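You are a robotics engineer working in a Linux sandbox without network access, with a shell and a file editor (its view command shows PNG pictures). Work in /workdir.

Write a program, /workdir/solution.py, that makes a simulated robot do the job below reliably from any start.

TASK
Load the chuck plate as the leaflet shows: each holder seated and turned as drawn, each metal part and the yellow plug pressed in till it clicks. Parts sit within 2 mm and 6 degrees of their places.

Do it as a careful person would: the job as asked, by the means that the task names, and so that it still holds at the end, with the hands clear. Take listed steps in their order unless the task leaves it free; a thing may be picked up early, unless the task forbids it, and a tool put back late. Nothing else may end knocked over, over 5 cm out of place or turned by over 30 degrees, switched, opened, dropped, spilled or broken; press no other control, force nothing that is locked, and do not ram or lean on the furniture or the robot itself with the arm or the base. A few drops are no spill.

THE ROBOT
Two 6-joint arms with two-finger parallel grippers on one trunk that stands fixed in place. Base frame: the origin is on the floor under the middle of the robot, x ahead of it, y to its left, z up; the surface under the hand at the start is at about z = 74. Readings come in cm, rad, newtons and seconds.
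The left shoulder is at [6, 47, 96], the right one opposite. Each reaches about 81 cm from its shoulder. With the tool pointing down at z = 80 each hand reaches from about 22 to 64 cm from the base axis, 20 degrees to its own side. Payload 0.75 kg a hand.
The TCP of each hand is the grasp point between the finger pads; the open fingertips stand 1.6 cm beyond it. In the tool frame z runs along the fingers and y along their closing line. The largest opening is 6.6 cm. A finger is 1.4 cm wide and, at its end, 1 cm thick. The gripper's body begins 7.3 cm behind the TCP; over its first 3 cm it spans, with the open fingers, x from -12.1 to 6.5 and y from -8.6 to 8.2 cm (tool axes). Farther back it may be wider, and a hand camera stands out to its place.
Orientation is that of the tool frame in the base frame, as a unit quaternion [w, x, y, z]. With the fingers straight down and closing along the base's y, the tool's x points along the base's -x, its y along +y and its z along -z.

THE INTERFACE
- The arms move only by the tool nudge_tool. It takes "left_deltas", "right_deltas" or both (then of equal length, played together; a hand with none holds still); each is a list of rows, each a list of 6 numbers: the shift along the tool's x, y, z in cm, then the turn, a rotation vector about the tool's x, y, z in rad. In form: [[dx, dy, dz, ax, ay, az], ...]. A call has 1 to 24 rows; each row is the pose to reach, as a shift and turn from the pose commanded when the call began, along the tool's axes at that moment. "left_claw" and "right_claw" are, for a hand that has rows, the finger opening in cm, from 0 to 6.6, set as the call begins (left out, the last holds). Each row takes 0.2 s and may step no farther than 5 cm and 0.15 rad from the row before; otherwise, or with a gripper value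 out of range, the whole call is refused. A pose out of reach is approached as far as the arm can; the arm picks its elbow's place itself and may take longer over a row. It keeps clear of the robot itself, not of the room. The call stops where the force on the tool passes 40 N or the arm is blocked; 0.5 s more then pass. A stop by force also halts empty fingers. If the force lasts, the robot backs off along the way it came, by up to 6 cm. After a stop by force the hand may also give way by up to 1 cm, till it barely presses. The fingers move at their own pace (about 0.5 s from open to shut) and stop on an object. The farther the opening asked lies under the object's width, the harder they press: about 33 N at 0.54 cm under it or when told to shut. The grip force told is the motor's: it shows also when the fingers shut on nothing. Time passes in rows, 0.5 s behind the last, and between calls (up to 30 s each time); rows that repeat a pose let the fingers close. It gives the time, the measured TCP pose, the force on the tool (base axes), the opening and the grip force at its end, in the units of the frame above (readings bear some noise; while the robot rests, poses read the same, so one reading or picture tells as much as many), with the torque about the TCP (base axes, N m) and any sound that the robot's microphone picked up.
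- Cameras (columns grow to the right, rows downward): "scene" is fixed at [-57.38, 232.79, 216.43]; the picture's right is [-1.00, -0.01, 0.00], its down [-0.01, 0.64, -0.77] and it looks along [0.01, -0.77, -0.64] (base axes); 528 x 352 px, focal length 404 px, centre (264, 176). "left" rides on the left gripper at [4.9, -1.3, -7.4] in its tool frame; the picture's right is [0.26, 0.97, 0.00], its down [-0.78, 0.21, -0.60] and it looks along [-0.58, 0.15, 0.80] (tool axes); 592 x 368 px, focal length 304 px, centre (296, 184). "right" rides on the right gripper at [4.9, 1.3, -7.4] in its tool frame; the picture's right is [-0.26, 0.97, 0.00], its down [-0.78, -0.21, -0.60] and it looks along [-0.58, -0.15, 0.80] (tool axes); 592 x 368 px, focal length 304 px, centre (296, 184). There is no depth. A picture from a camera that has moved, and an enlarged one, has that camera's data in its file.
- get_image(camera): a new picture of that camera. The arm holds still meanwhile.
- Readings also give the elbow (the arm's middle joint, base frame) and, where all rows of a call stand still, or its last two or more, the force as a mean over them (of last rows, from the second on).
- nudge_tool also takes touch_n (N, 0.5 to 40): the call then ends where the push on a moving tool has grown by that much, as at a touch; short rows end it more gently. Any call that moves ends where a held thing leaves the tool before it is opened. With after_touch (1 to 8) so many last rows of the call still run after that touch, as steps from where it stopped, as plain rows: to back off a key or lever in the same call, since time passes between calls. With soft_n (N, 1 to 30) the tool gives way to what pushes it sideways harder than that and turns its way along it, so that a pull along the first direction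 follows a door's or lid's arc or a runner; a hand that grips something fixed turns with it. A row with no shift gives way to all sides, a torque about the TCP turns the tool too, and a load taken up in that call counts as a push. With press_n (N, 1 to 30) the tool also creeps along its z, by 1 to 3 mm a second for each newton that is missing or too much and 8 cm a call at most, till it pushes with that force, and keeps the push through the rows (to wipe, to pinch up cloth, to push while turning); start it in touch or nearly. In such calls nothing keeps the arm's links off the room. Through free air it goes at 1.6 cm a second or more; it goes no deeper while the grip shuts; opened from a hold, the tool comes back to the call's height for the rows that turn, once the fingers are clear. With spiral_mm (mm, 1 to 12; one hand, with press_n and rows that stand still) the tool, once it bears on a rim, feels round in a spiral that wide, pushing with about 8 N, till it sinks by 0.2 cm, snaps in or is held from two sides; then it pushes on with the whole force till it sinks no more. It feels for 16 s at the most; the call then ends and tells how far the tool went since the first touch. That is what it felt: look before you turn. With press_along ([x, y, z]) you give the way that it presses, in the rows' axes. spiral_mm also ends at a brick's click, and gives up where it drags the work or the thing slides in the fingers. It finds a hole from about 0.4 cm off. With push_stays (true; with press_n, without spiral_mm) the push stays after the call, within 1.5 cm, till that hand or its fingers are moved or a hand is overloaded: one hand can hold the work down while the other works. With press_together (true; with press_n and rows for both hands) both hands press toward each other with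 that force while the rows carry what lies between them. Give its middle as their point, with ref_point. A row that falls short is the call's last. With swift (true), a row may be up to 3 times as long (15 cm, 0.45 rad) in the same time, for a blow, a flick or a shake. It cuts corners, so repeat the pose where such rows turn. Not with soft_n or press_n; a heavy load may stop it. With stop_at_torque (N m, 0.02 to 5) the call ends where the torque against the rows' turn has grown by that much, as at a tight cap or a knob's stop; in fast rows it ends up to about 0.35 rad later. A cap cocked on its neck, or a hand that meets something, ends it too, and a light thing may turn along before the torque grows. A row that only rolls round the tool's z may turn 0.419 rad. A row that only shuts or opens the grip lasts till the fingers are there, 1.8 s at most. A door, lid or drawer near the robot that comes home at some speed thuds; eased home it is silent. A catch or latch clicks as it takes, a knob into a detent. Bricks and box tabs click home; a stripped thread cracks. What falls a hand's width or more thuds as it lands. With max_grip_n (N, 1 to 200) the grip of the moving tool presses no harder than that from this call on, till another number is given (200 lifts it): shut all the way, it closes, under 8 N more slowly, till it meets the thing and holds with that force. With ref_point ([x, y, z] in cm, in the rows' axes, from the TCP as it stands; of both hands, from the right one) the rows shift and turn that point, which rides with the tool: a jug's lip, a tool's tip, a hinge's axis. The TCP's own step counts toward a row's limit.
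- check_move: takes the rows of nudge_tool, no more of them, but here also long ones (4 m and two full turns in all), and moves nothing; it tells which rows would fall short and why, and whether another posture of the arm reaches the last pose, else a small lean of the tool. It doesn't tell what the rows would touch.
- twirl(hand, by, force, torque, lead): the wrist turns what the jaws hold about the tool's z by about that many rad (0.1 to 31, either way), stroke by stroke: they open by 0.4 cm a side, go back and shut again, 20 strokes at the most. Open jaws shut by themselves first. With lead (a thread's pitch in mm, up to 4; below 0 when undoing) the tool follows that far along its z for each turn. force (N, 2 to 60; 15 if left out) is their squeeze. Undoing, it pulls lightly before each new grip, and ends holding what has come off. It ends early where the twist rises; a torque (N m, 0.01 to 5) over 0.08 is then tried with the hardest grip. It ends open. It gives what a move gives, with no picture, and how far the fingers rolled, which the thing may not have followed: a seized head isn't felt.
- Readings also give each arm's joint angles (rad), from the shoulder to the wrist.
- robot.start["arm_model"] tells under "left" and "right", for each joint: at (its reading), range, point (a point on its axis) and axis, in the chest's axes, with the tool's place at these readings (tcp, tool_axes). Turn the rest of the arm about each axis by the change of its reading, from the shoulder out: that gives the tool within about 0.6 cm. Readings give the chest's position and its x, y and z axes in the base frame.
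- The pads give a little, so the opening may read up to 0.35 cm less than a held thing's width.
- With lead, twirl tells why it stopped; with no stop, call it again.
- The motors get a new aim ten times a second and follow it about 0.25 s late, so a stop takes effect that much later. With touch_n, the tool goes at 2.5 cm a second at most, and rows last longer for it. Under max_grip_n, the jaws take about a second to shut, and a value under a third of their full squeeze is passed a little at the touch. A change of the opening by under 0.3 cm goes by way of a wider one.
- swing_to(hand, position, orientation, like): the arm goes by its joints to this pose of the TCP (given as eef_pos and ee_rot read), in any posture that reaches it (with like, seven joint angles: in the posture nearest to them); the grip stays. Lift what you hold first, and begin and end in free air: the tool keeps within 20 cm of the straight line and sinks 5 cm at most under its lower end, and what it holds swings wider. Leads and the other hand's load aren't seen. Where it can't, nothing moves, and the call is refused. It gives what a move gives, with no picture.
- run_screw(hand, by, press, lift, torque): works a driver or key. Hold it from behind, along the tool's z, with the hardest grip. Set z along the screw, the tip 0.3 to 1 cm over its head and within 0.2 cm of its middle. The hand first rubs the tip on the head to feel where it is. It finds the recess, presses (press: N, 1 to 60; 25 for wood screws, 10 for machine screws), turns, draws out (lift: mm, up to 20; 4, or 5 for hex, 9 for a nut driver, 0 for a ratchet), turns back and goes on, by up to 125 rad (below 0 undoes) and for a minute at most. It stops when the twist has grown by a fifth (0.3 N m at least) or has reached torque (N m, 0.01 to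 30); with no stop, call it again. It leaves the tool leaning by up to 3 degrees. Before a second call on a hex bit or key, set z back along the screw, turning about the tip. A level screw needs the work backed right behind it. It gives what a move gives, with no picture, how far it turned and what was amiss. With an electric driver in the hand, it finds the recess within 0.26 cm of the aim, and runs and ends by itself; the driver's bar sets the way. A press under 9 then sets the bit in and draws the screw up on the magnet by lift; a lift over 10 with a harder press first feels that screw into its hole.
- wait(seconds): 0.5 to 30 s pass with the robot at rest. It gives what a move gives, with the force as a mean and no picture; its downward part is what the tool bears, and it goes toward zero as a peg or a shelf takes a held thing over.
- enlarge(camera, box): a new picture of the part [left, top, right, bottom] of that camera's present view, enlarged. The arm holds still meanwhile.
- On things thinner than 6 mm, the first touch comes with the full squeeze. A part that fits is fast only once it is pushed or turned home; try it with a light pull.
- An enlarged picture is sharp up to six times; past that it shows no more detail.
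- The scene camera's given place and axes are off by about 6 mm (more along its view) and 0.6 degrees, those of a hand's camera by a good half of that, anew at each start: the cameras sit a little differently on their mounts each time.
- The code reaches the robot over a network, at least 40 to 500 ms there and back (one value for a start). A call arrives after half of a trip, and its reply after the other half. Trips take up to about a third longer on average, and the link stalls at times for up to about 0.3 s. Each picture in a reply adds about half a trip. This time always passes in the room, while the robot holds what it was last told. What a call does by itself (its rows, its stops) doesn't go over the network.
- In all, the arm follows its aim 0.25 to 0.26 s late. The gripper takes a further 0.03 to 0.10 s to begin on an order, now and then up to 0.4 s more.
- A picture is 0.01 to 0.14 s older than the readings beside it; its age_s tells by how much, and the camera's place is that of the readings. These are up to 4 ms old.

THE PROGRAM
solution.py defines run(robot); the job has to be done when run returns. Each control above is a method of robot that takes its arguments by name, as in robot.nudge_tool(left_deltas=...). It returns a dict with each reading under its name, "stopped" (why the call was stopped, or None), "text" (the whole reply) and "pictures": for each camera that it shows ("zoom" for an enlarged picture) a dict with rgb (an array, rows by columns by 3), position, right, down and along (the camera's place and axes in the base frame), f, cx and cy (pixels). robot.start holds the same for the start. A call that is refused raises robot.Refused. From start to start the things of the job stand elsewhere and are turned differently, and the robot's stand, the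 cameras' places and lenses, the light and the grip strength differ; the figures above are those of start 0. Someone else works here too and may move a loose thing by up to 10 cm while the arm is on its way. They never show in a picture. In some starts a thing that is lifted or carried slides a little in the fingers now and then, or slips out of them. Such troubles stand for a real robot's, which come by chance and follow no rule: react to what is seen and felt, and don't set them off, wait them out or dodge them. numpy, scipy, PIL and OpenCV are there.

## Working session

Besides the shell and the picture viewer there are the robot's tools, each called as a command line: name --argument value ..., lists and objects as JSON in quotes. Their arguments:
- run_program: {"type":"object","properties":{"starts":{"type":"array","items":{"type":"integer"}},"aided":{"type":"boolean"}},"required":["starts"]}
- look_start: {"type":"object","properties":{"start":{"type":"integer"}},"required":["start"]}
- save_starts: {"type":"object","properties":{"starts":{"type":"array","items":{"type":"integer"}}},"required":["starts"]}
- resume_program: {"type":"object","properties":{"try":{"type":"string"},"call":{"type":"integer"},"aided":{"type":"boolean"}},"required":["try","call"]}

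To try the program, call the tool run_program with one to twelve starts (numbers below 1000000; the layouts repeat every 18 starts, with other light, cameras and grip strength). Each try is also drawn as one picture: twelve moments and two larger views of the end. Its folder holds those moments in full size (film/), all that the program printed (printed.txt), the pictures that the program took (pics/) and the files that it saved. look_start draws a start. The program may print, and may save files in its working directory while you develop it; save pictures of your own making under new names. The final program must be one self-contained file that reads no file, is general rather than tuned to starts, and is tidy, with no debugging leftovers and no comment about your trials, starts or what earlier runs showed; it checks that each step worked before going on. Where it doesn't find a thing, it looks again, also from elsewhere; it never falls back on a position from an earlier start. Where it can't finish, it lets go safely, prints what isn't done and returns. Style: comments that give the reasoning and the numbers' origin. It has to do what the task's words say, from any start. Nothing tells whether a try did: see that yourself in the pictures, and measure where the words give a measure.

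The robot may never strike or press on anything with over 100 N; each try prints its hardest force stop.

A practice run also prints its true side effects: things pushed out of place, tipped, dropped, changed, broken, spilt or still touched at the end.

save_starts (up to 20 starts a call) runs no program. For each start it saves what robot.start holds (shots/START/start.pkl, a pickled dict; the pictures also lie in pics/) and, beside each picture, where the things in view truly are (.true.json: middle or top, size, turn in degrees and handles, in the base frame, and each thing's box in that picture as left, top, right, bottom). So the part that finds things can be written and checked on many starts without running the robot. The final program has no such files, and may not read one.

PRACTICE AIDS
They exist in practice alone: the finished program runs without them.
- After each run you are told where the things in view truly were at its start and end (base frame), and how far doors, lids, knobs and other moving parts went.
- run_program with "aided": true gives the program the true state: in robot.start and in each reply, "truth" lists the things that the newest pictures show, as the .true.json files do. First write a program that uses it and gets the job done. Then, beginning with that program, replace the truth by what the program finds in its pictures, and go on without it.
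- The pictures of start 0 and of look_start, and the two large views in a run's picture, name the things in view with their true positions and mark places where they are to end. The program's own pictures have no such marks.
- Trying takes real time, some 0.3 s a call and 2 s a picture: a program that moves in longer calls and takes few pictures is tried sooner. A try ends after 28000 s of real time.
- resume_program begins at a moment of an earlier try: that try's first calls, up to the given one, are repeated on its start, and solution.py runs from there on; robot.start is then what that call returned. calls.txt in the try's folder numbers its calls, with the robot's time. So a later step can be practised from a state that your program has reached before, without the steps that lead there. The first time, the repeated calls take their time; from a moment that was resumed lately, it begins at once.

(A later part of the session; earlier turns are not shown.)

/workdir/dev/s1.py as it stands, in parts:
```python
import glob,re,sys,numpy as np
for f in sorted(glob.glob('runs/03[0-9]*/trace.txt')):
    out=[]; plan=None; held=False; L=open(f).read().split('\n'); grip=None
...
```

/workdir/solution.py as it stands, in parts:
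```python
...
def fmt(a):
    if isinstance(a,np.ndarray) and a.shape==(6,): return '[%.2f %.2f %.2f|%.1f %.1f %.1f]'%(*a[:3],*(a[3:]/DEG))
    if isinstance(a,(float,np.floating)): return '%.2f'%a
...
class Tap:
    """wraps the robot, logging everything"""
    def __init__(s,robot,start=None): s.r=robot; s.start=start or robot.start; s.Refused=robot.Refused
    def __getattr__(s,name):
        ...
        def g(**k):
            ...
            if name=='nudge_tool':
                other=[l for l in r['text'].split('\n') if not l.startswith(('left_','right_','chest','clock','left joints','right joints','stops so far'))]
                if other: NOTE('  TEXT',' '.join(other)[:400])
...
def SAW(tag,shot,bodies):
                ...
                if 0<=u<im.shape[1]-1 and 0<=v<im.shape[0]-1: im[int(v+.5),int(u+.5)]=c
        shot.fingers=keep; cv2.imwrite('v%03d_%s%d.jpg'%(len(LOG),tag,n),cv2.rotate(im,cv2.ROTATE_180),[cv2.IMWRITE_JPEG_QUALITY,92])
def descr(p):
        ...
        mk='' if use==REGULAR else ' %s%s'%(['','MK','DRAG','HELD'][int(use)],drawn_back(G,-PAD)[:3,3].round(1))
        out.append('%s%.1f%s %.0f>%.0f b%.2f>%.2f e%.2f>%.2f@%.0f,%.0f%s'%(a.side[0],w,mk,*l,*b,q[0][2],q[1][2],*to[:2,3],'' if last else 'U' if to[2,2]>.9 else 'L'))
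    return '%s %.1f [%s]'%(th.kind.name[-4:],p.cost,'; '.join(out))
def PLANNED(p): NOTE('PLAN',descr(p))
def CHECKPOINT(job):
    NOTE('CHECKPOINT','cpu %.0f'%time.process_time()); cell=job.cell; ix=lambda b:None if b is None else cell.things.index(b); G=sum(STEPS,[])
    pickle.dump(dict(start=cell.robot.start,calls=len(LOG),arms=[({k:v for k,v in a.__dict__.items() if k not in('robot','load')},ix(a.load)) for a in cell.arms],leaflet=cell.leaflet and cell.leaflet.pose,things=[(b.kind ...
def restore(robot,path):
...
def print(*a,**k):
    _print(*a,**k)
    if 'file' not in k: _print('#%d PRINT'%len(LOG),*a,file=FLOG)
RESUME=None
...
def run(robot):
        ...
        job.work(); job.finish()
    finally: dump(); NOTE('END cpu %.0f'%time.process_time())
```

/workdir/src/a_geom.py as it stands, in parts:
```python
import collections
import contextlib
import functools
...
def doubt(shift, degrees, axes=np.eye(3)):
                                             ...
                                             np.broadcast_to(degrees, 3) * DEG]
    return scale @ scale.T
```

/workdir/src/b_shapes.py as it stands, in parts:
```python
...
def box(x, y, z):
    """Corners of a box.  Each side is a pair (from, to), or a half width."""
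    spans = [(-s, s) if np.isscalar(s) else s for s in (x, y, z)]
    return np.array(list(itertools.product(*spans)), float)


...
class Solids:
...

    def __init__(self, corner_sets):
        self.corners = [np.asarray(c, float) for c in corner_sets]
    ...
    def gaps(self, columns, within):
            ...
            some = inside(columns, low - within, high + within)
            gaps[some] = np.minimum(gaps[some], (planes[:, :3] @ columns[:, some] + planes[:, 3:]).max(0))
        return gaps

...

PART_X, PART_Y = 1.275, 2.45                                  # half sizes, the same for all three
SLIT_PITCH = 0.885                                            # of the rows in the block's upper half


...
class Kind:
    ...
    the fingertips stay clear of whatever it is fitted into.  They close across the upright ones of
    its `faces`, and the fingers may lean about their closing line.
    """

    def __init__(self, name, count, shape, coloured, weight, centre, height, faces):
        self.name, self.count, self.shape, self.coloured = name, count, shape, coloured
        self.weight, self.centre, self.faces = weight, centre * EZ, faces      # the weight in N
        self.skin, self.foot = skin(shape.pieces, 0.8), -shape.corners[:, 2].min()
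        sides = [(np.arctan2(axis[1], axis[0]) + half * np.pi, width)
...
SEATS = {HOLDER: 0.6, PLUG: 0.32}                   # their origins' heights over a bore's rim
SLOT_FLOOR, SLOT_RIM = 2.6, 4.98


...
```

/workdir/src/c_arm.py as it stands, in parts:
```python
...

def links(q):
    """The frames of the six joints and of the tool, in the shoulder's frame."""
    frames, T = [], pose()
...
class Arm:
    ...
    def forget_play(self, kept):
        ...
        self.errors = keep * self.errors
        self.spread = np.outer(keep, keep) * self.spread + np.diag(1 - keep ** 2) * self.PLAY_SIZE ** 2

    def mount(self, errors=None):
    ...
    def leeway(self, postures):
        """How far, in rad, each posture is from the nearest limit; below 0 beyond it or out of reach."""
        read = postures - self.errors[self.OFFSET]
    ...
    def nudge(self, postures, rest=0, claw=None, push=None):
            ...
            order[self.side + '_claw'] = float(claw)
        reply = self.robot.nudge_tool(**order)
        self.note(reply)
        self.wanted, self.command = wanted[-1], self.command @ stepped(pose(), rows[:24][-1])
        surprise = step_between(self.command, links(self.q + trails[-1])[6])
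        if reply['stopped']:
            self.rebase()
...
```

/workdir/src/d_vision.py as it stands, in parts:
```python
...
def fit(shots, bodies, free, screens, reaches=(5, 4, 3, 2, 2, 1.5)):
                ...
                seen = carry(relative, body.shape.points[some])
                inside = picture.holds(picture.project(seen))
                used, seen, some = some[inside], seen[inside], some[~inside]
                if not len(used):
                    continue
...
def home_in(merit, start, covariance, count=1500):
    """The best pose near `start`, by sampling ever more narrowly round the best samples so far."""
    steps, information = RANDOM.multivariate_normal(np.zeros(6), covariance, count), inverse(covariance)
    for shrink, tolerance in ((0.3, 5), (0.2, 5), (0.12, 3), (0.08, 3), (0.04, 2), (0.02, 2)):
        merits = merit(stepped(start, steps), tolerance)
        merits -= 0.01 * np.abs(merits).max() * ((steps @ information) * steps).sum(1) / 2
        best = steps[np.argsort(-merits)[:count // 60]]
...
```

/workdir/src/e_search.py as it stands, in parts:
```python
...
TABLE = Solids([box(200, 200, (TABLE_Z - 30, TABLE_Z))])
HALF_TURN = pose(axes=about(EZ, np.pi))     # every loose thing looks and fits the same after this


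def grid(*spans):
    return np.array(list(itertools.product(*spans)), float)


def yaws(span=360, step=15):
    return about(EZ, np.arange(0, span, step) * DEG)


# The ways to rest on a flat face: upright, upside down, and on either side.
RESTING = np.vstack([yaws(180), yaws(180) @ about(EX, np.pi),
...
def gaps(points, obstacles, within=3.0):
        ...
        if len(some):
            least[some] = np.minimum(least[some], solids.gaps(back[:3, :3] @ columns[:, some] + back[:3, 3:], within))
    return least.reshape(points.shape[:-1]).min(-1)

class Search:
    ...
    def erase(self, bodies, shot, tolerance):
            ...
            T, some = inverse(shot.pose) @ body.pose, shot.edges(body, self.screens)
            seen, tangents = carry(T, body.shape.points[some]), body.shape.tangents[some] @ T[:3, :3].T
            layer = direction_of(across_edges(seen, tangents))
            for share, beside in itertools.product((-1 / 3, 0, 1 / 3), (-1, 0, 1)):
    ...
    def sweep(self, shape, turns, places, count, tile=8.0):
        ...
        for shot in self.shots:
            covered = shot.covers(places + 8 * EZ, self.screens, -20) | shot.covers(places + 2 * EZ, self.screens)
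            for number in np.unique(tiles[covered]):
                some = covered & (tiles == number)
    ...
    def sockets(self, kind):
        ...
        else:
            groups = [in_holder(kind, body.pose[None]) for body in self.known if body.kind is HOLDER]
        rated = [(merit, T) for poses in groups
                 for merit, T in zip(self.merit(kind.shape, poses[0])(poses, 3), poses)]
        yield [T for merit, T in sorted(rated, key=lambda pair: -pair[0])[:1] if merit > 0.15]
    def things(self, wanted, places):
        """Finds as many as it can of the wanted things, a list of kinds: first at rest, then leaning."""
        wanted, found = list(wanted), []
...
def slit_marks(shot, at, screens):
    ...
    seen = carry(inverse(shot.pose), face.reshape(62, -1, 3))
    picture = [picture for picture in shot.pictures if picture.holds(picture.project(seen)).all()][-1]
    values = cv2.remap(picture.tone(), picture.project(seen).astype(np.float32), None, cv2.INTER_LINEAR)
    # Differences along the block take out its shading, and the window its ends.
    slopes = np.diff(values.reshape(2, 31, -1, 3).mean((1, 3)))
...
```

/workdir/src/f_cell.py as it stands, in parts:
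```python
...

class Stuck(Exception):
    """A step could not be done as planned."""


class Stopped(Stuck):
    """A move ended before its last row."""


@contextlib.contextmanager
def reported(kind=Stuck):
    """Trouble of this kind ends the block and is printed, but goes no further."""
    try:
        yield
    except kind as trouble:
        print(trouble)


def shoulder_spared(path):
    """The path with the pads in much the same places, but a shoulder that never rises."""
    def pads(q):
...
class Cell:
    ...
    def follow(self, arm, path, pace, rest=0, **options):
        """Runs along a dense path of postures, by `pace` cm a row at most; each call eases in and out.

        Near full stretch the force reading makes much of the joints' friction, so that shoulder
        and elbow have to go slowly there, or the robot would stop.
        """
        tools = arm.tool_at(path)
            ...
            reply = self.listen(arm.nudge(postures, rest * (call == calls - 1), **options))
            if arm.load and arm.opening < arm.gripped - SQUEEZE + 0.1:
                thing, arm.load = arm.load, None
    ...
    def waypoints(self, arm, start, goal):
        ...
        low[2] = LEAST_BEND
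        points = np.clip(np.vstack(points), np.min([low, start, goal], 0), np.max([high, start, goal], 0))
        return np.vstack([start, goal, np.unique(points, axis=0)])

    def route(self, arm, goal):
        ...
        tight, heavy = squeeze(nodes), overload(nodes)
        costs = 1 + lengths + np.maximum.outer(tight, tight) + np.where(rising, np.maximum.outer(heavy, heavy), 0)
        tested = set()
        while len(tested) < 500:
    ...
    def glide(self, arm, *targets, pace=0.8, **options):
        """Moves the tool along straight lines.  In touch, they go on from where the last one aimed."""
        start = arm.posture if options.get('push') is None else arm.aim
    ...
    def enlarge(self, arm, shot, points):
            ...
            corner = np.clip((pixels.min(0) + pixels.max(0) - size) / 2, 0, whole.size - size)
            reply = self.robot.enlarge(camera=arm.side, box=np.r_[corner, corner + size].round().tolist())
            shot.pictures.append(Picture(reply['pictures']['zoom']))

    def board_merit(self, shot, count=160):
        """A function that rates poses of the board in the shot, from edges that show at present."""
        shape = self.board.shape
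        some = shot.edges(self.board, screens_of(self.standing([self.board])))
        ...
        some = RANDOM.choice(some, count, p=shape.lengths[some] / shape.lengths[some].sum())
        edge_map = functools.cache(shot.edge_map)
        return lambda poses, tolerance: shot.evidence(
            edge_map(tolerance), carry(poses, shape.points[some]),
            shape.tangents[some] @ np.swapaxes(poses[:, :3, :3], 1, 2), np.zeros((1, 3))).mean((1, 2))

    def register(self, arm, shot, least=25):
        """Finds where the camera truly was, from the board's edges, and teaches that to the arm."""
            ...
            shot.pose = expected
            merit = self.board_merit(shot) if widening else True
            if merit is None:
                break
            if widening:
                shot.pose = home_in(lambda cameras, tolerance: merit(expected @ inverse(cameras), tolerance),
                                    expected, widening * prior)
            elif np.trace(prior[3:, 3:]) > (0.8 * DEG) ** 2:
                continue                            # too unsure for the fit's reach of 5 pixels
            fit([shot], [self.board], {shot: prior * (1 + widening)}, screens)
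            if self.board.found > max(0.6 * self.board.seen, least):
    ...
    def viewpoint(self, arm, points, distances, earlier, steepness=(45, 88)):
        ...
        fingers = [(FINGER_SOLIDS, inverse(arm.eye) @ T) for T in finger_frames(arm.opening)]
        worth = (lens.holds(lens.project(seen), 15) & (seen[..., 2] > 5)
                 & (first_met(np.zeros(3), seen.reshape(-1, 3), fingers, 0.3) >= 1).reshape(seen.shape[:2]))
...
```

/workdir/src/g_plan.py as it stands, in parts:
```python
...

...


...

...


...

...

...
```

```bash
cd /workdir; cat > tmp/e3.py <<'E'
def rep(a,b):
    s=open(f).read(); assert s.count(a)==1,(f,a,s.count(a)); open(f,'w').write(s.replace(a,b))
f='src/a_geom.py'
rep("import collections\n",'''"""Loads the chuck plate as its leaflet shows.

The leaflet's steps: a holder into each of chucks 1, 2 and 4, that in chuck 2 across the others;
the slit block, the comb and the punch into these holders; the yellow plug into chuck 3.

The arms' readings are degrees off, while the parts have about a millimetre of play.  So the board
with the plate serves as the yardstick: in each picture of a hand's camera its edges tell where
the camera truly is, and a model of the arm's errors carries that over to the next moves.  The
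loose things are found by their edges too, on the table as well as in the fingers.

The work goes in rounds: plan one thing's way from how all things now lie, look, grip, look, carry,
line up by sight, lower by feel, press till it clicks, let go, look.  A step that fails ends its
round, and the next one begins from what is then seen.
"""
import collections
''')
rep('''    return scale @ scale.T
''','''    return scale @ scale.T


def grid(*spans):
    return np.array(list(itertools.product(*spans)), float)


def yaws(span=360, step=15):
    return about(EZ, np.arange(0, span, step) * DEG)
''')
f='src/b_shapes.py'
rep('''    spans = [(-s, s) if np.isscalar(s) else s for s in (x, y, z)]
    return np.array(list(itertools.product(*spans)), float)
''','''    return grid(*[(-side, side) if np.isscalar(side) else side for side in (x, y, z)])
''')
rep('''            gaps[some] = np.minimum(gaps[some], (planes[:, :3] @ columns[:, some] + planes[:, 3:]).max(0))
''','''            heights = planes[:, :3] @ columns[:, some] + planes[:, 3:]
            gaps[some] = np.minimum(gaps[some], heights.max(0))
''')
rep('''PART_X, PART_Y = 1.275, 2.45                                  # half sizes, the same for all three
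SLIT_PITCH = 0.885                                            # of the rows in the block's upper half
''','''PART_X, PART_Y = 1.275, 2.45                # half sizes, the same for all three parts
SLIT_PITCH = 0.885                          # of the rows of slits in the block's upper half
''')
rep("SLOT_FLOOR, SLOT_RIM = 2.6, 4.98\n","SLOT_FLOOR, SLOT_RIM = 2.6, 4.98                    # in a holder's frame\n")
rep('''    its `faces`, and the fingers may lean about their closing line.
''','''    its `faces`, and the fingers may lean about their closing line.  The weight, in N, is what the
    arm's sag under the thing amounts to.
''')
rep("centre * EZ, faces      # the weight in N\n","centre * EZ, faces\n")
f='src/c_arm.py'
rep('''        self.spread = np.outer(keep, keep) * self.spread + np.diag(1 - keep ** 2) * self.PLAY_SIZE ** 2
''','''        self.spread *= np.outer(keep, keep)
        self.spread += np.diag(1 - keep ** 2) * self.PLAY_SIZE ** 2
''')
rep('"""How far, in rad, each posture is from the nearest limit; below 0 beyond it or out of reach."""','"""How far, in rad, each posture is from the nearest limit; below 0 if it cannot be had."""')
rep('''        reply = self.robot.nudge_tool(**order)
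''','''        try:
            reply = self.robot.nudge_tool(**order)
        except self.robot.Refused as refusal:
            raise Stuck(f'the {self.side} arm refused a move: {refusal}') from None
''')
rep('''def links(q):
''','''class Stuck(Exception):
    """A step could not be done as planned."""


class Stopped(Stuck):
    """A move ended before its last row."""


@contextlib.contextmanager
def reported(kind=Stuck):
    """Trouble of this kind ends the block and is printed, but goes no further."""
    try:
        yield
    except kind as trouble:
        print(trouble)


def links(q):
''')
f='src/d_vision.py'
rep('''    steps, information = RANDOM.multivariate_normal(np.zeros(6), covariance, count), inverse(covariance)
''','''    steps = RANDOM.multivariate_normal(np.zeros(6), covariance, count)
    information = inverse(covariance)
''')
rep("        merits -= 0.01 * np.abs","        # Among poses that do about equally well, the one nearer to the start is preferred.\n        merits -= 0.01 * np.abs")
rep('''                inside = picture.holds(picture.project(seen))
                used, seen, some = some[inside], seen[inside], some[~inside]
''','''                shown = picture.holds(picture.project(seen))
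                used, seen, some = some[shown], seen[shown], some[~shown]
''')
f='src/e_search.py'
rep('''after this


def grid(*spans):
    return np.array(list(itertools.product(*spans)), float)


def yaws(span=360, step=15):
    return about(EZ, np.arange(0, span, step) * DEG)


''','''after this

''')
rep('''            least[some] = np.minimum(least[some], solids.gaps(back[:3, :3] @ columns[:, some] + back[:3, 3:], within))
''','''            local = back[:3, :3] @ columns[:, some] + back[:3, 3:]
            least[some] = np.minimum(least[some], solids.gaps(local, within))
''')
rep('''            seen, tangents = carry(T, body.shape.points[some]), body.shape.tangents[some] @ T[:3, :3].T
''','''            seen = carry(T, body.shape.points[some])
            tangents = body.shape.tangents[some] @ T[:3, :3].T
''')
rep('''            covered = shot.covers(places + 8 * EZ, self.screens, -20) | shot.covers(places + 2 * EZ, self.screens)
''','''            covered = (shot.covers(places + 2 * EZ, self.screens)
                       | shot.covers(places + 8 * EZ, self.screens, -20))
''')
rep('''            groups = [in_holder(kind, body.pose[None]) for body in self.known if body.kind is HOLDER]
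''','''            groups = [in_holder(kind, body.pose[None])
                      for body in self.known if body.kind is HOLDER]
''')
rep('"""Finds as many as it can of the wanted things, a list of kinds: first at rest, then leaning."""','"""Finds what it can of the wanted things, a list of kinds: at rest, then leaning."""')
rep('''    picture = [picture for picture in shot.pictures if picture.holds(picture.project(seen)).all()][-1]
    values = cv2.remap(picture.tone(), picture.project(seen).astype(np.float32), None, cv2.INTER_LINEAR)
''','''    largest = [each for each in shot.pictures if each.holds(each.project(seen)).all()][-1]
    pixels = largest.project(seen).astype(np.float32)
    values = cv2.remap(largest.tone(), pixels, None, cv2.INTER_LINEAR)
''')
f='src/f_cell.py'
s=open(f).read(); i=s.index('class Stuck'); j=s.index('def shoulder_spared'); open(f,'w').write(s[:i]+s[j:])
rep('''        """Runs along a dense path of postures, by `pace` cm a row at most; each call eases in and out.

        Near full stretch the force reading makes much of the joints' friction, so that shoulder
        and elbow have to go slowly there, or the robot would stop.
''','''        """Runs along a dense path of postures, by `pace` cm a row at most.

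        Each call eases in and out.  Near full stretch the force reading makes much of the joints'
        friction, so that shoulder and elbow have to go slowly there, or the robot would stop.
''')
rep('''            if arm.load and arm.opening < arm.gripped''','''            # Held things stop the fingers; without one they get to the opening asked for.
            if arm.load and arm.opening < arm.gripped''')
rep('''        points = np.clip(np.vstack(points), np.min([low, start, goal], 0), np.max([high, start, goal], 0))
        return np.vstack([start, goal, np.unique(points, axis=0)])
''','''        low, high = np.min([low, start, goal], 0), np.max([high, start, goal], 0)
        return np.vstack([start, goal, np.unique(np.vstack(points).clip(low, high), axis=0)])
''')
rep('''        costs = 1 + lengths + np.maximum.outer(tight, tight) + np.where(rising, np.maximum.outer(heavy, heavy), 0)
''','''        costs = (1 + lengths + np.maximum.outer(tight, tight)
                 + np.where(rising, np.maximum.outer(heavy, heavy), 0))
''')
rep('''"""Moves the tool along straight lines.  In touch, they go on from where the last one aimed."""''','''"""Moves the tool along straight lines.  In touch, they go on from the last one's aim."""''')
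rep('''            reply = self.robot.enlarge(camera=arm.side, box=np.r_[corner, corner + size].round().tolist())
''','''            frame = np.r_[corner, corner + size].round().tolist()
            reply = self.robot.enlarge(camera=arm.side, box=frame)
''')
rep('''        edge_map = functools.cache(shot.edge_map)
        return lambda poses, tolerance: shot.evidence(
            edge_map(tolerance), carry(poses, shape.points[some]),
            shape.tangents[some] @ np.swapaxes(poses[:, :3, :3], 1, 2), np.zeros((1, 3))).mean((1, 2))
''','''        edge_map, expected = functools.cache(shot.edge_map), shot.pose

        def merit(cameras, tolerance):
            boards = expected @ inverse(cameras)
            return shot.evidence(edge_map(tolerance), carry(boards, shape.points[some]),
                                 shape.tangents[some] @ boards[:, :3, :3].swapaxes(1, 2),
                                 np.zeros((1, 3))).mean((1, 2))

        return merit
''')
rep('''    def board_merit(self, shot, count=160):
        """A function that rates poses of the board in the shot, from edges that show at present."""
''','''    def camera_merit(self, shot, count=160):
        """A function that rates poses of the camera by the board's edges; None if few show."""
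''')
rep('''            merit = self.board_merit(shot) if widening else True
            if merit is None:
                break
            if widening:
                shot.pose = home_in(lambda cameras, tolerance: merit(expected @ inverse(cameras), tolerance),
                                    expected, widening * prior)
''','''            if widening:
                merit = self.camera_merit(shot)
                if merit is None:
                    break
                shot.pose = home_in(merit, expected, widening * prior)
''')
rep('''        worth = (lens.holds(lens.project(seen), 15) & (seen[..., 2] > 5)
                 & (first_met(np.zeros(3), seen.reshape(-1, 3), fingers, 0.3) >= 1).reshape(seen.shape[:2]))
''','''        free = first_met(np.zeros(3), seen.reshape(-1, 3), fingers, 0.3).reshape(seen.shape[:2])
        worth = lens.holds(lens.project(seen), 15) & (seen[..., 2] > 5) & (free >= 1)
''')
rep('''            shifts = np.array(list(itertools.product(np.arange(25, 56.0), np.arange(-35, 36.0), [0])))
''','''            shifts = grid(range(25, 56), range(-35, 36), [0])
''')
f='src/g_plan.py'
rep('''"""The points raised to the plate's top, so that the board they stand on counts as no obstacle."""''','''"""The points raised to the plate's top, so that the board under them is no obstacle."""''')
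rep('''    if floor > 0.5 or np.abs(thing.pose[2, :3]).max() < 0.99 or thing.kind is HOLDER and thing.pose[2, 2] > 0.5:
        return np.zeros((0, 4, 4))
    steps = grid(np.arange(-12, 7, 1.5), np.arange(-24, 25, 3), [0], [0], [0], np.arange(-90, 91, 15) * DEG)
''','''    on_spigot = thing.kind is HOLDER and thing.pose[2, 2] > 0.5
    if floor > 0.5 or np.abs(thing.pose[2, :3]).max() < 0.99 or on_spigot:
        return np.zeros((0, 4, 4))
    steps = grid(np.arange(-12, 7, 1.5), np.arange(-24, 25, 3), [0],
                 [0], [0], np.arange(-90, 91, 15) * DEG)
''')
rep('''    tips = about(EX, np.copysign(np.pi / 2, thing.pose[2, 1])), about(EY, np.copysign(np.pi / 2, -thing.pose[2, 0]))
    turns = np.vstack([spins @ tip for tip in tips if kind is not PLUG] + [spins] * (kind is not HOLDER))
''','''    lying = [spins @ about(EX, np.copysign(np.pi / 2, thing.pose[2, 1])),
             spins @ about(EY, np.copysign(np.pi / 2, -thing.pose[2, 0]))]
    turns = np.vstack(lying * (kind is not PLUG) + [spins] * (kind is not HOLDER))
''')
rep('''    # A holder would topple off its spigot, so it lies down, or goes into the rack or a chuck.
    spins = yaws(360, 30 if kind is PLUG else 20)
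    # Of two like sides, the one that is now higher stays up.
''','''    spins = yaws(360, 30 if kind is PLUG else 20)
    # The plug would roll, and a holder topple off its spigot; that lies down, or goes into the
    # rack or a chuck.  Of two like sides, the one that is now higher stays up.
''')
rep('''    sites = sites[within(points, BOARD_X, BOARD_Y) & (gaps(clear_of_board(points), obstacles, 1.5) >= 1.5)]
''','''    sites = sites[within(points, BOARD_X, BOARD_Y)
                  & (gaps(clear_of_board(points), obstacles, 1.5) >= 1.5)]
''')
rep('''    shares = np.arange(1, 6)[:, None] / 6
    return np.hstack([empty, stepped(tools[:, None], shares * step_between(tools, whence)[:, None])])
''','''    steps = np.arange(1, 6)[:, None] / 6 * step_between(tools, whence)[:, None]
    return np.hstack([empty, stepped(tools[:, None], steps)])
''')
rep('''    costs[some] = ((lean / (40 * DEG)) ** 2 + 2 * np.exp(-spare[some] / 0.12) + 0.5 * heavy + feigned
                   + 10 * (burdens - arm.strength).clip(0) + lifting * lift)
''','''    costs[some] = ((lean / (40 * DEG)) ** 2 + 2 * np.exp(-spare[some] / 0.12) + feigned
                   + 0.5 * heavy + 10 * (burdens - arm.strength).clip(0) + lifting * lift)
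''')
rep('''        # A goal is barred while another thing is in it or over it.
        others = cell.standing([thing, cell.board])
        loose = screens_of(others)
        self.corners = np.vstack([carry(body.pose, body.shape.corners) for body in others or [cell.board]])
        for height in (0, 3, 6):
            self.risks[1:][gaps(carry(raised(goals, height), self.kind.skin), loose) < -0.25] = np.inf
''','''        others = cell.standing([thing, cell.board])
        self.corners = np.vstack([carry(body.pose, body.shape.corners)
                                  for body in others or [cell.board]])
        for height in (0, 3, 6):            # a goal is barred while another thing is in or over it
            points = carry(raised(goals, height), self.kind.skin)
            self.risks[1:][gaps(points, screens_of(others)) < -0.25] = np.inf
''')
rep('''        self.solve()
        if self.cost > 2.5 * LEG and not direct:
''','''        self.solve()
        if self.cost > 2.5 * LEG and not direct:                # a way of two legs may be cheaper
''')
rep('''        self.grasps, self.drawbacks = np.vstack([self.grasps, grasps]), np.r_[self.drawbacks, drawbacks]
        self.uses, self.widths = np.r_[self.uses, [use] * len(grasps)], np.r_[self.widths, [width] * len(grasps)]
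''','''        self.grasps = np.vstack([self.grasps, grasps])
        self.drawbacks = np.r_[self.drawbacks, drawbacks]
        self.uses = np.r_[self.uses, [use] * len(grasps)]
        self.widths = np.r_[self.widths, [width] * len(grasps)]
''')
rep('''"""The cost of an arm's grasps for what is near the hand; `tools` lists each one's stations."""''','''"""The cost of an arm's grasps for what is near the hand; `tools` lists their stations."""''')
rep('''            usable &= (other is not arm) | (norm(step_between(tools[:, 0], T) * [1, 1, 1, 3, 3, 3]) > 1.5)
''','''            if other is arm:
                usable &= unlikeness(tools[:, 0], T, 3) > 1.5
''')
rep('''def clear_of_board(points):''','''def unlikeness(A, B, radius):
    """How far poses are apart, with a turn counted by its arc at the radius."""
    return norm(step_between(A, B) * np.repeat([1, radius], 3))


def clear_of_board(points):''')
s=open(f).read(); i=s.index("        arm, thing, weight = self.arms[number]"); j=s.index("    def test(self")
open(f,'w').write(s[:i]+'''        arm, thing, weight = self.arms[number], self.thing, self.kind.weight * (use != DRAG)
        hand = np.vstack([PALM_SKIN] + [carry(T, FINGER_SKIN)
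                                        for T in finger_frames(opening_for(width))])
        upward = thing.pose[2, :3] - axis * (axis @ thing.pose[2, :3])
        # The pads' place on the faces, the skew, the lean about the closing line, and the side.
        samples, tried = RANDOM.uniform(-1, 1, (6000, 7)), []
        for spread in np.outer([0.12, 0.08, 0.04, 0.02, 0], [3, 3, 3, 3, 3, 1, 0]):
            places = low + (high - low) * (samples[:, :3] + 1) / 2
            skews = 28 * DEG * samples[:, 3:5] / norm(samples[:, 3:5]).clip(1)[:, None]
            axes = (turn(np.cross(EY, axis) * np.pi / 2) @ about(EZ, np.pi * (samples[:, 6] > 0))
                    @ about(EY, 1.1 * np.pi * samples[:, 5]) @ turn(skews @ [EX, EZ]))
            grasps = drawn_back(pose(places, axes), PAD)
            # A load swivels if its weight hangs beside the pads' line, as it does at 15 N cm.  And
            # it may slide down by half a cm, which pads near its upper edge cannot afford.
            twists = weight * norm(np.cross(places - thing.kind.centre, axis))
            depths = np.min((np.abs(np.where(upward > 0, high, low) - places) + RIM)
                            / (np.abs(upward) + 1e-4), 1)
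            drawbacks = (1 + (norm(skews) / (15 * DEG)) ** 2 + (twists / 5) ** 2
                         + (use != DRAG) * (0.5 + 4 * np.exp((RIM - depths) / 0.5)))
            tools = thing.pose @ grasps
            costs = strain(arm, tools, weight) + drawbacks + 1000 * (tools[:, 2, 2] > 0)
            some = np.argsort(costs)[:min(250, (costs < 1000).sum())]
            # Askew, the open hand may graze the thing itself.
            room = gaps(carry(grasps[some], hand), [(thing.shape.solids, pose())])
            grazing = BARRED * np.exp(-room / 0.12)
            costs = costs[some] + grazing + self.crowding(
                number, stations(tools[some])[:, :2], np.full(len(some), width))
            tried.append((costs, grasps[some], drawbacks[some] + grazing))
            if not len(some):
                break
            best = samples[some[np.argsort(costs)[:20]]]
            samples = np.clip(RANDOM.choice(best, 300) + RANDOM.normal(0, spread, (300, 7)), -1, 1)
        # Which one suits the other end of a leg is not known yet, so unlike ones are picked.
        (costs, grasps, drawbacks), picked = map(np.concatenate, zip(*tried)), []
        while len(picked) < 8 and costs.min(initial=np.inf) < 3 * BARRED:
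            picked.append(costs.argmin())
            costs[unlikeness(grasps, grasps[picked[-1]], 5) < 1] = np.inf
        return grasps[picked], drawbacks[picked]

'''+s[j:])
rep('''            tools = stations(self.sites[sites[some]] @ chosen, self.sites[0] @ chosen if dragging else None)
            keys = [(number, dragging, width, *T.round(2).flat) for T, width in zip(tools[:, 0], widths)]
''','''            whence = self.sites[0] @ chosen if dragging else None
            tools = stations(self.sites[sites[some]] @ chosen, whence)
            keys = [(number, dragging, width, *T.round(2).flat)
                    for T, width in zip(tools[:, 0], widths)]
''')
rep('''                self.known.update(zip([keys[k] for k in new], np.where(costs < BARRED, costs, np.inf)))
''','''                costs[costs >= BARRED] = np.inf
                self.known.update(zip([keys[k] for k in new], costs))
''')
rep('''        for arm, table in zip(self.arms, costs):
            table[usable] = strain(arm, tools[usable], self.kind.weight * (self.uses[columns] != DRAG),
                                   (rows == 0) | (rows >= self.ends))
''','''        weights = self.kind.weight * (self.uses[columns] != DRAG)
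        for arm, table in zip(self.arms, costs):
            table[usable] = strain(arm, tools[usable], weights, (rows == 0) | (rows >= self.ends))
''')
rep('''        moves = np.c_[0.06 * norm((self.sites - self.sites[0])[:, :3, 3]), 1 - self.sites[:, 2, :3] @ self.sites[0, 2, :3]]
        costs += self.risks[:, None] + self.drawbacks + np.outer(moves.sum(1), self.uses != REGULAR)
''','''        moves = (0.06 * norm((self.sites - self.sites[0])[:, :3, 3])
                 + 1 - self.sites[:, 2, :3] @ self.sites[0, 2, :3])
        costs += self.risks[:, None] + self.drawbacks + np.outer(moves, self.uses != REGULAR)
''')
rep('''            through = self.costs + np.minimum(to_site[:, None] + from_grasp, from_site[:, None] + to_grasp)
''','''            through = self.costs + np.minimum(to_site[:, None] + from_grasp,
                                              from_site[:, None] + to_grasp)
''')
rep("\n\nLOOSE_SOLIDS = [kind.shape.solids for kind in KINDS]\n","")
rep("\nLeg = collections","LOOSE_SOLIDS = [kind.shape.solids for kind in KINDS]\n\nLeg = collections")
f='src/h_job.py'
rep('''    return (thing.kind is not HOLDER) & (norm(steps[..., :3]) < 1.3) & (norm(steps[..., 3:]) < 16 * DEG)
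''','''    near = (norm(steps[..., :3]) < 1.3) & (norm(steps[..., 3:]) < 16 * DEG)
    return near & (thing.kind is not HOLDER)
''')
rep('''        for reach in (15, 100, 100):
            if (self.missing() or cell.leaflet is None) and (reach > 50 or cell.lost_at is not None):
                self.search(shots, np.zeros(3) if reach > 50 else cell.lost_at, reach)
''','''        if self.missing() and cell.lost_at is not None:
            self.search(shots, cell.lost_at, 15)    # others move a thing by 10 cm at most
        for _ in range(2):
            if self.missing() or cell.leaflet is None:
                self.search(shots, np.zeros(3), np.inf)
''')
rep("        whole = reach > 50\n","        whole = np.isinf(reach)\n")
rep('''        arm.held = inverse(arm.eye) @ between_pads(thing.kind, inverse(arm.tool) @ thing.pose, leg.width)
''','''        in_hand = between_pads(thing.kind, inverse(arm.tool) @ thing.pose, leg.width)
        arm.held = inverse(arm.eye) @ in_hand
''')
rep('''    def lay(self, arm, tool):
        """Lowers the hand gently towards a pose of the tool till the load rests, however it hangs."""
        cell, heights = self.cell, [np.inf, np.inf, LIFT]
        cell.travel(arm, arm.posture_for(raised(tool, LIFT)))
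        cell.look(arm)
        while -1 < heights[-1] < heights[-3] - 0.4:
            cell.glide(arm, raised(tool, heights[-1] - 0.8), push=-3 * EZ)
            heights.append((arm.tool - tool)[2, 3])
        arm.load.pose = arm.tool @ arm.in_hand
''','''    def lower(self, arm, tool):
        """Lowers the hand gently towards a pose below it till the load rests, however it hangs."""
        heights = [np.inf, np.inf, (arm.tool - tool)[2, 3]]
        while -1 < heights[-1] < heights[-3] - 0.4:
            self.cell.glide(arm, raised(tool, heights[-1] - 0.8), push=-3 * EZ)
            heights.append((arm.tool - tool)[2, 3])
        arm.load.pose = arm.tool @ arm.in_hand
''')
rep('''            self.lay(arm, site @ leg.grasp)
''','''            cell.travel(arm, arm.posture_for(raised(site @ leg.grasp, LIFT)))
            cell.look(arm)
            self.lower(arm, site @ leg.grasp)
''')
rep('''        self.lay(arm, self.taken_at)
''','''        with reported():
            self.cell.travel(arm, arm.posture_for(raised(self.taken_at, LIFT)))
        self.lower(arm, raised(arm.tool, TABLE_Z - arm.tool[2, 3]))
''')
rep('"""Gets rid of the load: on a free place if it can, else where it was taken."""','"""Sets the load down: on a free place, else where it was taken, else where it is."""')
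rep('''                self.sink(arm, site, 28 if clicking else 8)             # the catches take about 12 N
''','''                self.sink(arm, site, 28 if clicking else 8)         # a catch takes about 12 N
''')
rep('''            if (thing.pose - site)[2, 3] < (0.3 if mouth and not clicking else 0.6) and (home or attempt):
''','''            # A holder that is not square on its chuck's prisms stands 0.5 cm high.
            down = (thing.pose - site)[2, 3] < (0.3 if mouth and not clicking else 0.6)
            if down and (home or attempt):
''')
rep('''        for other in list(cell.things) if plan.cost > 7 * LEG else ():
            if 0 < norm((other.pose - thing.pose)[:3, 3]) < 14 and other not in self.fitted.values():
                cell.things.remove(other)
                eased = Plan(cell, thing, plan.goals, self.banned)
                cell.things.append(other)
                if eased.cost < plan.cost - 2.5 * LEG:
                    sites = stopovers(other, cell.standing([other]))[0]
                    aside = Plan(cell, other, sites[norm((sites - thing.pose)[:, :3, 3]) > 20], self.banned)
                    if aside.legs:
                        return aside
        return plan
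''','''        for other in self.loose() if plan.cost > 7 * LEG else ():
            if 0 < norm((other.pose - thing.pose)[:3, 3]) < 14:     # the hand is 17 cm wide
                cell.things.remove(other)
                without = Plan(cell, thing, plan.goals, self.banned)
                cell.things.append(other)
                if without.cost < plan.cost - 2.5 * LEG:
                    sites = stopovers(other, cell.standing([other]))[0]
                    sites = sites[norm((sites - thing.pose)[:, :3, 3]) > 20]
                    aside = Plan(cell, other, sites, self.banned)
                    if aside.legs:
                        return aside
        return plan
''')
rep('''    def note_fitted(self):''','''    def loose(self):
        return [thing for thing in self.cell.things if thing not in self.fitted.values()]

    def note_fitted(self):''')
rep('''            before, loose = thing.pose, thing not in self.fitted.values()
            if cell.refit(thing, shots, doubt(0.15, 1), widenings=(9,) * loose):
''','''            before = thing.pose
            if cell.refit(thing, shots, doubt(0.15, 1), [9] if thing in self.loose() else []):
''')
rep('''        """A plan for a thing of the leaflet's earliest step that can still be worked on; or None."""
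        for step in STEPS:
            goals = [goal for goal in step if goal not in self.fitted and self.setbacks[goal.kind] < 9
                     and (goal.holder is None or goal.holder in self.fitted)]
            things = [thing for thing in self.cell.things if thing not in self.fitted.values()
                      and any(goal.kind is thing.kind for goal in goals)]
''','''        """A plan for a thing of the leaflet's earliest step that can be worked on; or None."""
        for step in STEPS:
            goals = [goal for goal in step if goal not in self.fitted
                     and (goal.holder is None or goal.holder in self.fitted)
                     and self.setbacks[goal.kind] < MOST_SETBACKS]
            things = [thing for thing in self.loose()
                      if any(goal.kind is thing.kind for goal in goals)]
''')
rep('''                plan = self.with_room_made(self.plan(thing, [goal for goal in goals if goal.kind is thing.kind]))
''','''                its_goals = [goal for goal in goals if goal.kind is thing.kind]
                plan = self.with_room_made(self.plan(thing, its_goals))
''')
rep('''        self.reached = {goal for goal in self.reached if goal in self.fitted or goal.kind is not thing.kind}
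''','''        # What has left its goal has to be felt going home anew.
        self.reached = {goal for goal in self.reached
                        if goal in self.fitted or goal.kind is not thing.kind}
''')
rep("        self.reached |= {goal for step in STEPS for goal in step if home and goal.holds(thing)}","        self.reached |= {goal for goal in GOALS if home and goal.holds(thing)}")
rep('''        undone = [f'the {goal.kind.name} at chuck {goal.chuck}' for step in STEPS for goal in step if goal not in self.fitted]
''','''        undone = [f'the {goal.kind.name} at chuck {goal.chuck}'
                  for goal in GOALS if goal not in self.fitted]
''')
rep('''[Goal(PLUG, 3)]]


''','''[Goal(PLUG, 3)]]
GOALS = sum(STEPS, [])
# Seven things with up to four legs each, and rounds to spare; a kind that keeps failing is left.
MOST_ROUNDS, MOST_SETBACKS = 45, 9
''')
rep("        for _ in range(45):","        for _ in range(MOST_ROUNDS):")
rep('''    with reported():
        job.work()
    job.finish()
''','''    try:
        with reported():
            job.work()
    finally:
        job.finish()
''')
E
python tmp/e3.py; awk 'length>100{print FILENAME":"FNR": "$0}' src/*.py
cat > dev/log.py <<'E'


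import pickle, time, os
LOG=[]; FLOG=open('trace.txt','w',buffering=1); ST=dict(site=None,shot=None)
np.set_printoptions(precision=2,suppress=True,linewidth=200)
def fmt(a):
    if isinstance(a,np.ndarray) and a.shape==(6,): return '[%.2f %.2f %.2f|%.1f %.1f %.1f]'%(*a[:3],*(a[3:]/DEG))
    if isinstance(a,(float,np.floating)): return '%.2f'%a
    return str(a)
def NOTE(*a): print('#%d'%len(LOG),*map(fmt,a),file=FLOG)
class Tap:
    """wraps the robot, logging everything"""
    def __init__(s,robot,start=None): s.r=robot; s.start=start or robot.start; s.Refused=robot.Refused
    def __getattr__(s,name):
        f=getattr(s.r,name)
        def g(**k):
            r=f(**k); LOG.append(name); s.last=r
            if name=='nudge_tool':
                other=[l for l in r['text'].split('\n') if not l.startswith(('left_','right_','chest','clock','left joints','right joints','stops so far'))]
                if other: NOTE('  TEXT',' '.join(other)[:400])
            return r
        return g
def SAW(tag,shot,bodies):
    for n,p in enumerate(shot.pictures):
        im=np.ascontiguousarray((255*(p.rgb[:,:,::-1]/255.)**0.8).astype(np.uint8)); keep=shot.fingers; shot.fingers=keep[:2]
        for b,c in zip(bodies,itertools.cycle([(0,0,255),(0,255,0),(255,0,255),(255,255,0),(0,255,255),(255,128,0)])):
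            some=shot.edges(b,screens_of([o for o in bodies if o is not b]))
            for u,v in p.project(carry(inverse(shot.pose)@b.pose,b.shape.points[some])):
                if 0<=u<im.shape[1]-1 and 0<=v<im.shape[0]-1: im[int(v+.5),int(u+.5)]=c
        shot.fingers=keep; cv2.imwrite('v%03d_%s%d.jpg'%(len(LOG),tag,n),cv2.rotate(im,cv2.ROTATE_180),[cv2.IMWRITE_JPEG_QUALITY,92])
def descr(p):
    th=p.thing; at=th.pose; out=[]
    for a,G,w,use,to,last in p.legs:
        l=[np.arccos(-(T@G)[2,2])/DEG for T in (at,to)]; q=[a.posture_for(T@G) for T in (at,to)]; b=[burden(x,th.kind.weight*(use!=DRAG)) for x in q]; at=to
        mk='' if use==REGULAR else ' %s%s'%(['','MK','DRAG','HELD'][int(use)],drawn_back(G,-PAD)[:3,3].round(1))
        out.append('%s%.1f%s %.0f>%.0f b%.2f>%.2f e%.2f>%.2f@%.0f,%.0f%s'%(a.side[0],w,mk,*l,*b,q[0][2],q[1][2],*to[:2,3],'' if last else 'U' if to[2,2]>.9 else 'L'))
    return '%s %.1f [%s]'%(th.kind.name[-4:],p.cost,'; '.join(out))
def PLANNED(p): NOTE('PLAN',descr(p))
def CHECKPOINT(job):
    NOTE('CHECKPOINT','cpu %.0f'%time.process_time()); cell=job.cell; ix=lambda b:None if b is None else cell.things.index(b); G=GOALS
    pickle.dump(dict(start=cell.robot.start,calls=len(LOG),arms=[({k:v for k,v in a.__dict__.items() if k not in('robot','load')},ix(a.load)) for a in cell.arms],leaflet=cell.leaflet and cell.leaflet.pose,things=[(b.kind.name,b.pose) for b in cell.things],reached=[G.index(k) for k in job.reached],banned=[(cell.arms.index(a),T) for a,T in job.banned]),open(f'cp_{len(LOG)}.pkl','wb'))
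def restore(robot,path):
    D=pickle.load(open(path,'rb')); job=Job(Tap(robot,D['start'])); cell=job.cell; KN={k.name:k for k in KINDS}; LOG.extend([None]*D['calls'])
    cell.things=[Body(KN[n].shape,p,KN[n]) for n,p in D['things']]; cell.leaflet=Body(leaflet_shape(),D['leaflet']); cell.surveyed=True
    for a,(d,l) in zip(cell.arms,D['arms']): a.__dict__.update(d); a.load=None if l is None else cell.things[l]
    job.reached={GOALS[k] for k in D['reached']}; job.banned=[(cell.arms[k],T) for k,T in D.get('banned',[])]; job.note_fitted()
    return job
def wrap(cls,name):
    def deco(w):
        f=getattr(cls,name); setattr(cls,name,lambda *a,**k:w(f,*a,**k))
    return deco
@wrap(Arm,'nudge')
def _(f,arm,postures,rest=0,claw=None,push=None):
    r=f(arm,postures,rest,claw,push)
    NOTE('   mv',arm.side[0],len(postures),'t%.0f'%r['clock'],'q',arm.q[[1,2,4]],'off',step_between(arm.tool_at(arm.aim),arm.tool),'F',(about(EZ,-arm.q[0])@r[arm.side+'_contact_force']).round(0),'b%.2f'%burden(arm.q,arm.weight),'w',arm.opening,'' if push is None else push)
    return r
@wrap(Job,'carry_to')
def _(f,job,arm,*a,**k):
    f(job,arm,*a,**k)
    if 'push' in k: NOTE('sink','%.0f'%-k['push'][2],step_between(ST['site'],arm.tool@arm.in_hand))
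@wrap(Job,'place')
def _(f,job,arm,leg):
    ST['site']=leg.site; th=arm.load; r=f(job,arm,leg); NOTE('placed',r,step_between(leg.site,th.pose)); return r
@wrap(Job,'line_up')
def _(f,job,arm,leg,h):
    f(job,arm,leg,h); tip=pose(-arm.load.kind.foot*EZ); NOTE('hover err',step_between(raised(leg.site,h)@tip,arm.load.pose@tip))
@wrap(Job,'lower')
def _(f,job,arm,tool):
    f(job,arm,tool); NOTE('laid',(arm.tool-tool)[2,3])
@wrap(Job,'release')
def _(f,job,arm,th):
    f(job,arm,th); NOTE('RESTS',th.pose[:3,3],th.pose[2,:3])
@wrap(Job,'sight')
def _(f,job,arm,th):
    try: return f(job,arm,th)
    finally: SAW('sight',ST['shot'],job.cell.standing())
@wrap(Job,'carry_out')
def _(f,job,plan):
    PLANNED(plan); f(job,plan); CHECKPOINT(job)
@wrap(Job,'take_stock')
def _(f,job,*a):
    f(job,*a); NOTE('STOCK',[(b.kind.name[-4:],*b.pose[:3,3].round(1).tolist(),round(float(b.pose[2,2]),2)) for b in job.loose()],'missing',[k.name for k in job.missing()]); CHECKPOINT(job)
@wrap(Plan,'__init__')
def _(f,p,*a,**k):
    f(p,*a,**k)
    if p.carrier: PLANNED(p)
@wrap(Cell,'look')
def _(f,cell,arm,*a):
    s=ST['shot']=f(cell,arm,*a)
    if arm.load: SAW('load',s,[arm.load]+cell.standing())
    return s
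@wrap(Cell,'route')
def _(f,cell,arm,goal):
    r=f(cell,arm,goal); NOTE('route',arm.side,len(r)); return r
@wrap(Cell,'register')
def _(f,cell,arm,shot,**k):
    e=shot.pose; r=f(cell,arm,shot,**k); b=cell.board
    NOTE('reg' if r else 'UNREG',arm.side,getattr(b,'found',0)/getattr(b,'seen',1),getattr(b,'seen',0.),step_between(e,shot.pose)); return r
@wrap(Cell,'refit')
def _(f,cell,b,*a,**k):
    e=b.pose; r=f(cell,b,*a,**k); NOTE('refit',b.kind.name,r,b.found/b.seen,b.seen,step_between(e,b.pose)); return r
_print=print
def print(*a,**k):
    _print(*a,**k)
    if 'file' not in k: _print('#%d PRINT'%len(LOG),*a,file=FLOG)
RESUME=None
_run=run
def run(robot):
    try:
        if not RESUME: return _run(Tap(robot))
        job=restore(robot,RESUME); job.cell.find_board=lambda:None; ts=job.take_stock
        job.take_stock=lambda shots=():None if shots else ts()
        job.work(); job.finish()
    finally:
        import resource; NOTE('END cpu %.0f'%time.process_time(),'MB',resource.getrusage(resource.RUSAGE_SELF).ru_maxrss//1024)
E
cat > sum.sh <<'E'
#!/bin/bash
# condensed view of a trace
grep "PLAN\| laid \| sink \|PRINT\|stopped in\|END\|UNREG" $1/trace.txt | sed 's/: the force on the tool.*//' | awk '/PLAN/{printf "\n%s",$0; nl=1; next} /sink/{gsub(/\[/,"");split($6,a,"|"); if(nl)printf "\n    "; nl=0; printf "%s:%.1f ",$3,a[1]; next} {printf "\n   %s",$0; nl=1}' | cut -c1-220; echo
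E
./build.sh dev/log.py; (python dev/p1.py 0 5 10 & python dev/p1.py 14 17 6; wait) 2>&1 | cut -c1-200
```

```text
14 done 7 t42 
    lder 38.3 [l1.6 DRAG[ 0.   0.  -2.9] 29>29 b0.81>0.69 e0.76>1.47@27,30L; l5.0 30>30 b0.93>0.64 e1.13>2.07@3,25L; l5.0 30>60 b0.83>0.75 e1.12>1.82@16,22U; l5.0 10>10 b0.84>0.89 e1.27>1.06@1,4]
    lder 25.0 [l5.0 30>30 b0.93>0.64 e1.13>2.07@3,25L; l5.0 30>60 b0.83>0.75 e1.12>1.82@16,22U; l5.0 10>10 b0.84>0.89 e1.27>1.06@1,4]
    lder 12.7 [l5.0 30>60 b0.83>0.75 e1.12>1.82@16,22U; l5.0 10>10 b0.84>0.89 e1.27>1.06@1,4]
    comb 41.7 [r4.9 MK[-0.2  0.   0.1] 33>34 b1.12>1.04 e1.05>1.00@15,-8L; r4.9 30>60 b1.04>0.87 e1.01>1.84@1,4] R4/0s/room1.6
    comb 14.5 [r4.9 30>60 b1.04>0.87 e1.01>1.84@1,4]
0 done 7 t47 
    lder 16.8 [l5.5 DRAG[-2.  -1.1  2.2] 6>6 b0.46>0.57 e2.06>1.71@7,21L; l5.6 60>30 b0.62>0.87 e2.08>0.88@1,4]
    lder 8.9 [l5.6 60>30 b0.62>0.87 e2.08>0.88@1,4]
    lder 26.3 [l1.6 DRAG[ 0.   0.  -2.8] 18>18 b0.79>0.77 e0.77>0.82@25,29L; l5.6 20>70 b0.92>0.73 e0.85>1.78@16,22U; l5.0 30>30 b0.70>0.93 e1.83>1.08@1,-14]
    lder 14.9 [l5.6 20>70 b0.92>0.73 e0.85>1.78@16,22U; l5.0 30>30 b0.70>0.93 e1.83>1.08@1,-14]
    comb 16.4 [r2.5 20>20 b1.07>0.89 e1.14>1.35@9,-29U; r4.9 40>40 b0.76>1.06 e1.99>1.19@1,4]
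    comb 8.0 [r4.9 40>40 b0.76>1.06 e1.99>1.19@1,4]
    lock 7.6 [l4.9 40>40 b0.96>0.54 e0.99>2.12@1,14]
    plug 8.4 [r2.2 1>0 b0.80>0.76 e0.62>0.91@1,-4]
17 done 7 t30 
    lder 26.9 [r5.5 MK[-2.   0.6  2.2] 16>17 b0.95>0.67 e0.81>1.81@9,-20L; r5.0 40>50 b0.62>0.58 e2.11>2.17@1,-14]
    comb 7.5 [r4.9 10>10 b0.93>0.99 e1.46>1.12@1,4]
    plug 8.5 [r2.2 1>0 b0.80>0.64 e0.58>1.44@1,-4]
5 done 7 t41 
    lder 7.6 [l5.6 30>30 b0.94>0.81 e1.04>1.50@1,4]
    lder 24.5 [r5.0 MK[0.  0.9 2.9] 26>49 b0.96>0.63 e0.88>2.14@1,-4U; r5.0 0>0 b0.77>0.65 e1.45>1.78@1,-14]
    comb 15.7 [r4.9 DRAG[-0.6  0.   1.7] 20>20 b0.79>0.63 e0.79>1.50@10,-16U; r4.9 10>10 b0.90>0.99 e1.43>1.14@1,4]
    lock 22.6 [r4.9 30>60 b0.46>0.55 e2.47>2.38@6,-23U; r2.5 30>30 b0.72>0.92 e1.54>1.01@1,14]
    comb 7.3 [r2.5 10>10 b0.91>1.00 e1.36>1.06@1,4]
    plug 7.2 [r2.2 3>0 b0.79>0.64 e0.77>1.46@1,-4]
6 done 7 t38 
    lder 45.0 [l1.6 DRAG[ 0.   0.  -2.9] 29>29 b0.82>0.71 e0.67>1.36@28,26L; l5.6 30>30 b0.97>0.61 e0.98>1.86@-3,25L; l5.6 30>60 b0.46>0.74 e2.46>1.82@16,22U; l5.0 20>20 b0.79>0.93 e1.50>0.95@1,-14]
    lder 28.3 [l5.6 30>30 b0.97>0.61 e0.98>1.86@-3,25L; l5.6 30>60 b0.46>0.74 e2.46>1.82@16,22U; l5.0 20>20 b0.79>0.93 e1.50>0.95@1,-14]
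    lder 14.2 [l5.6 30>60 b0.46>0.74 e2.46>1.82@16,22U; l5.0 20>20 b0.79>0.93 e1.50>0.95@1,-14]
    comb 16.0 [r2.5 0>0 b0.71>0.82 e1.93>1.68@-6,-23U; l4.9 40>40 b1.12>0.78 e1.10>1.86@1,4]
    lock 17.2 [r4.9 20>20 b0.83>0.96 e1.39>0.86@9,-11U; l2.5 30>30 b0.96>0.59 e1.02>1.92@1,14]
    comb 10.9 [l4.9 40>40 b1.12>0.78 e1.10>1.86@1,4] R5/1s/room2.5
    lock 8.2 [l2.5 30>30 b0.96>0.59 e1.02>1.92@1,14]
    plug 11.5 [r2.2 50>50 b0.68>0.77 e1.54>1.01@1,-4]
10 done 7 t62 
    lder 29.1 [l5.6 MK[-0.2  0.   2.4] 17>28 b0.94>0.99 e0.91>0.75@16,14U; r5.0 40>40 b1.02>0.77 e0.78>1.32@1,-14]
    lder 12.5 [r5.0 40>40 b1.02>0.77 e0.78>1.32@1,-14] R4/1s/room0.5
    comb 43.2 [r4.9 DRAG[-0.4  0.  -2.7] 22>22 b0.80>0.74 e0.78>1.17@27,-17L; r4.9 31>30 b1.11>1.04 e1.10>0.95@12,-8L; r4.9 30>60 b1.03>0.87 e0.99>1.79@1,4]
    comb 31.7 [r4.9 31>30 b1.11>1.04 e1.10>0.95@12,-8L; r4.9 30>60 b1.03>0.87 e0.99>1.79@1,4]
    comb 11.8 [r4.9 30>60 b1.03>0.87 e0.99>1.79@1,4]
    plug 11.1 [r2.2 40>40 b0.51>0.55 e1.98>1.93@1,-4]
```

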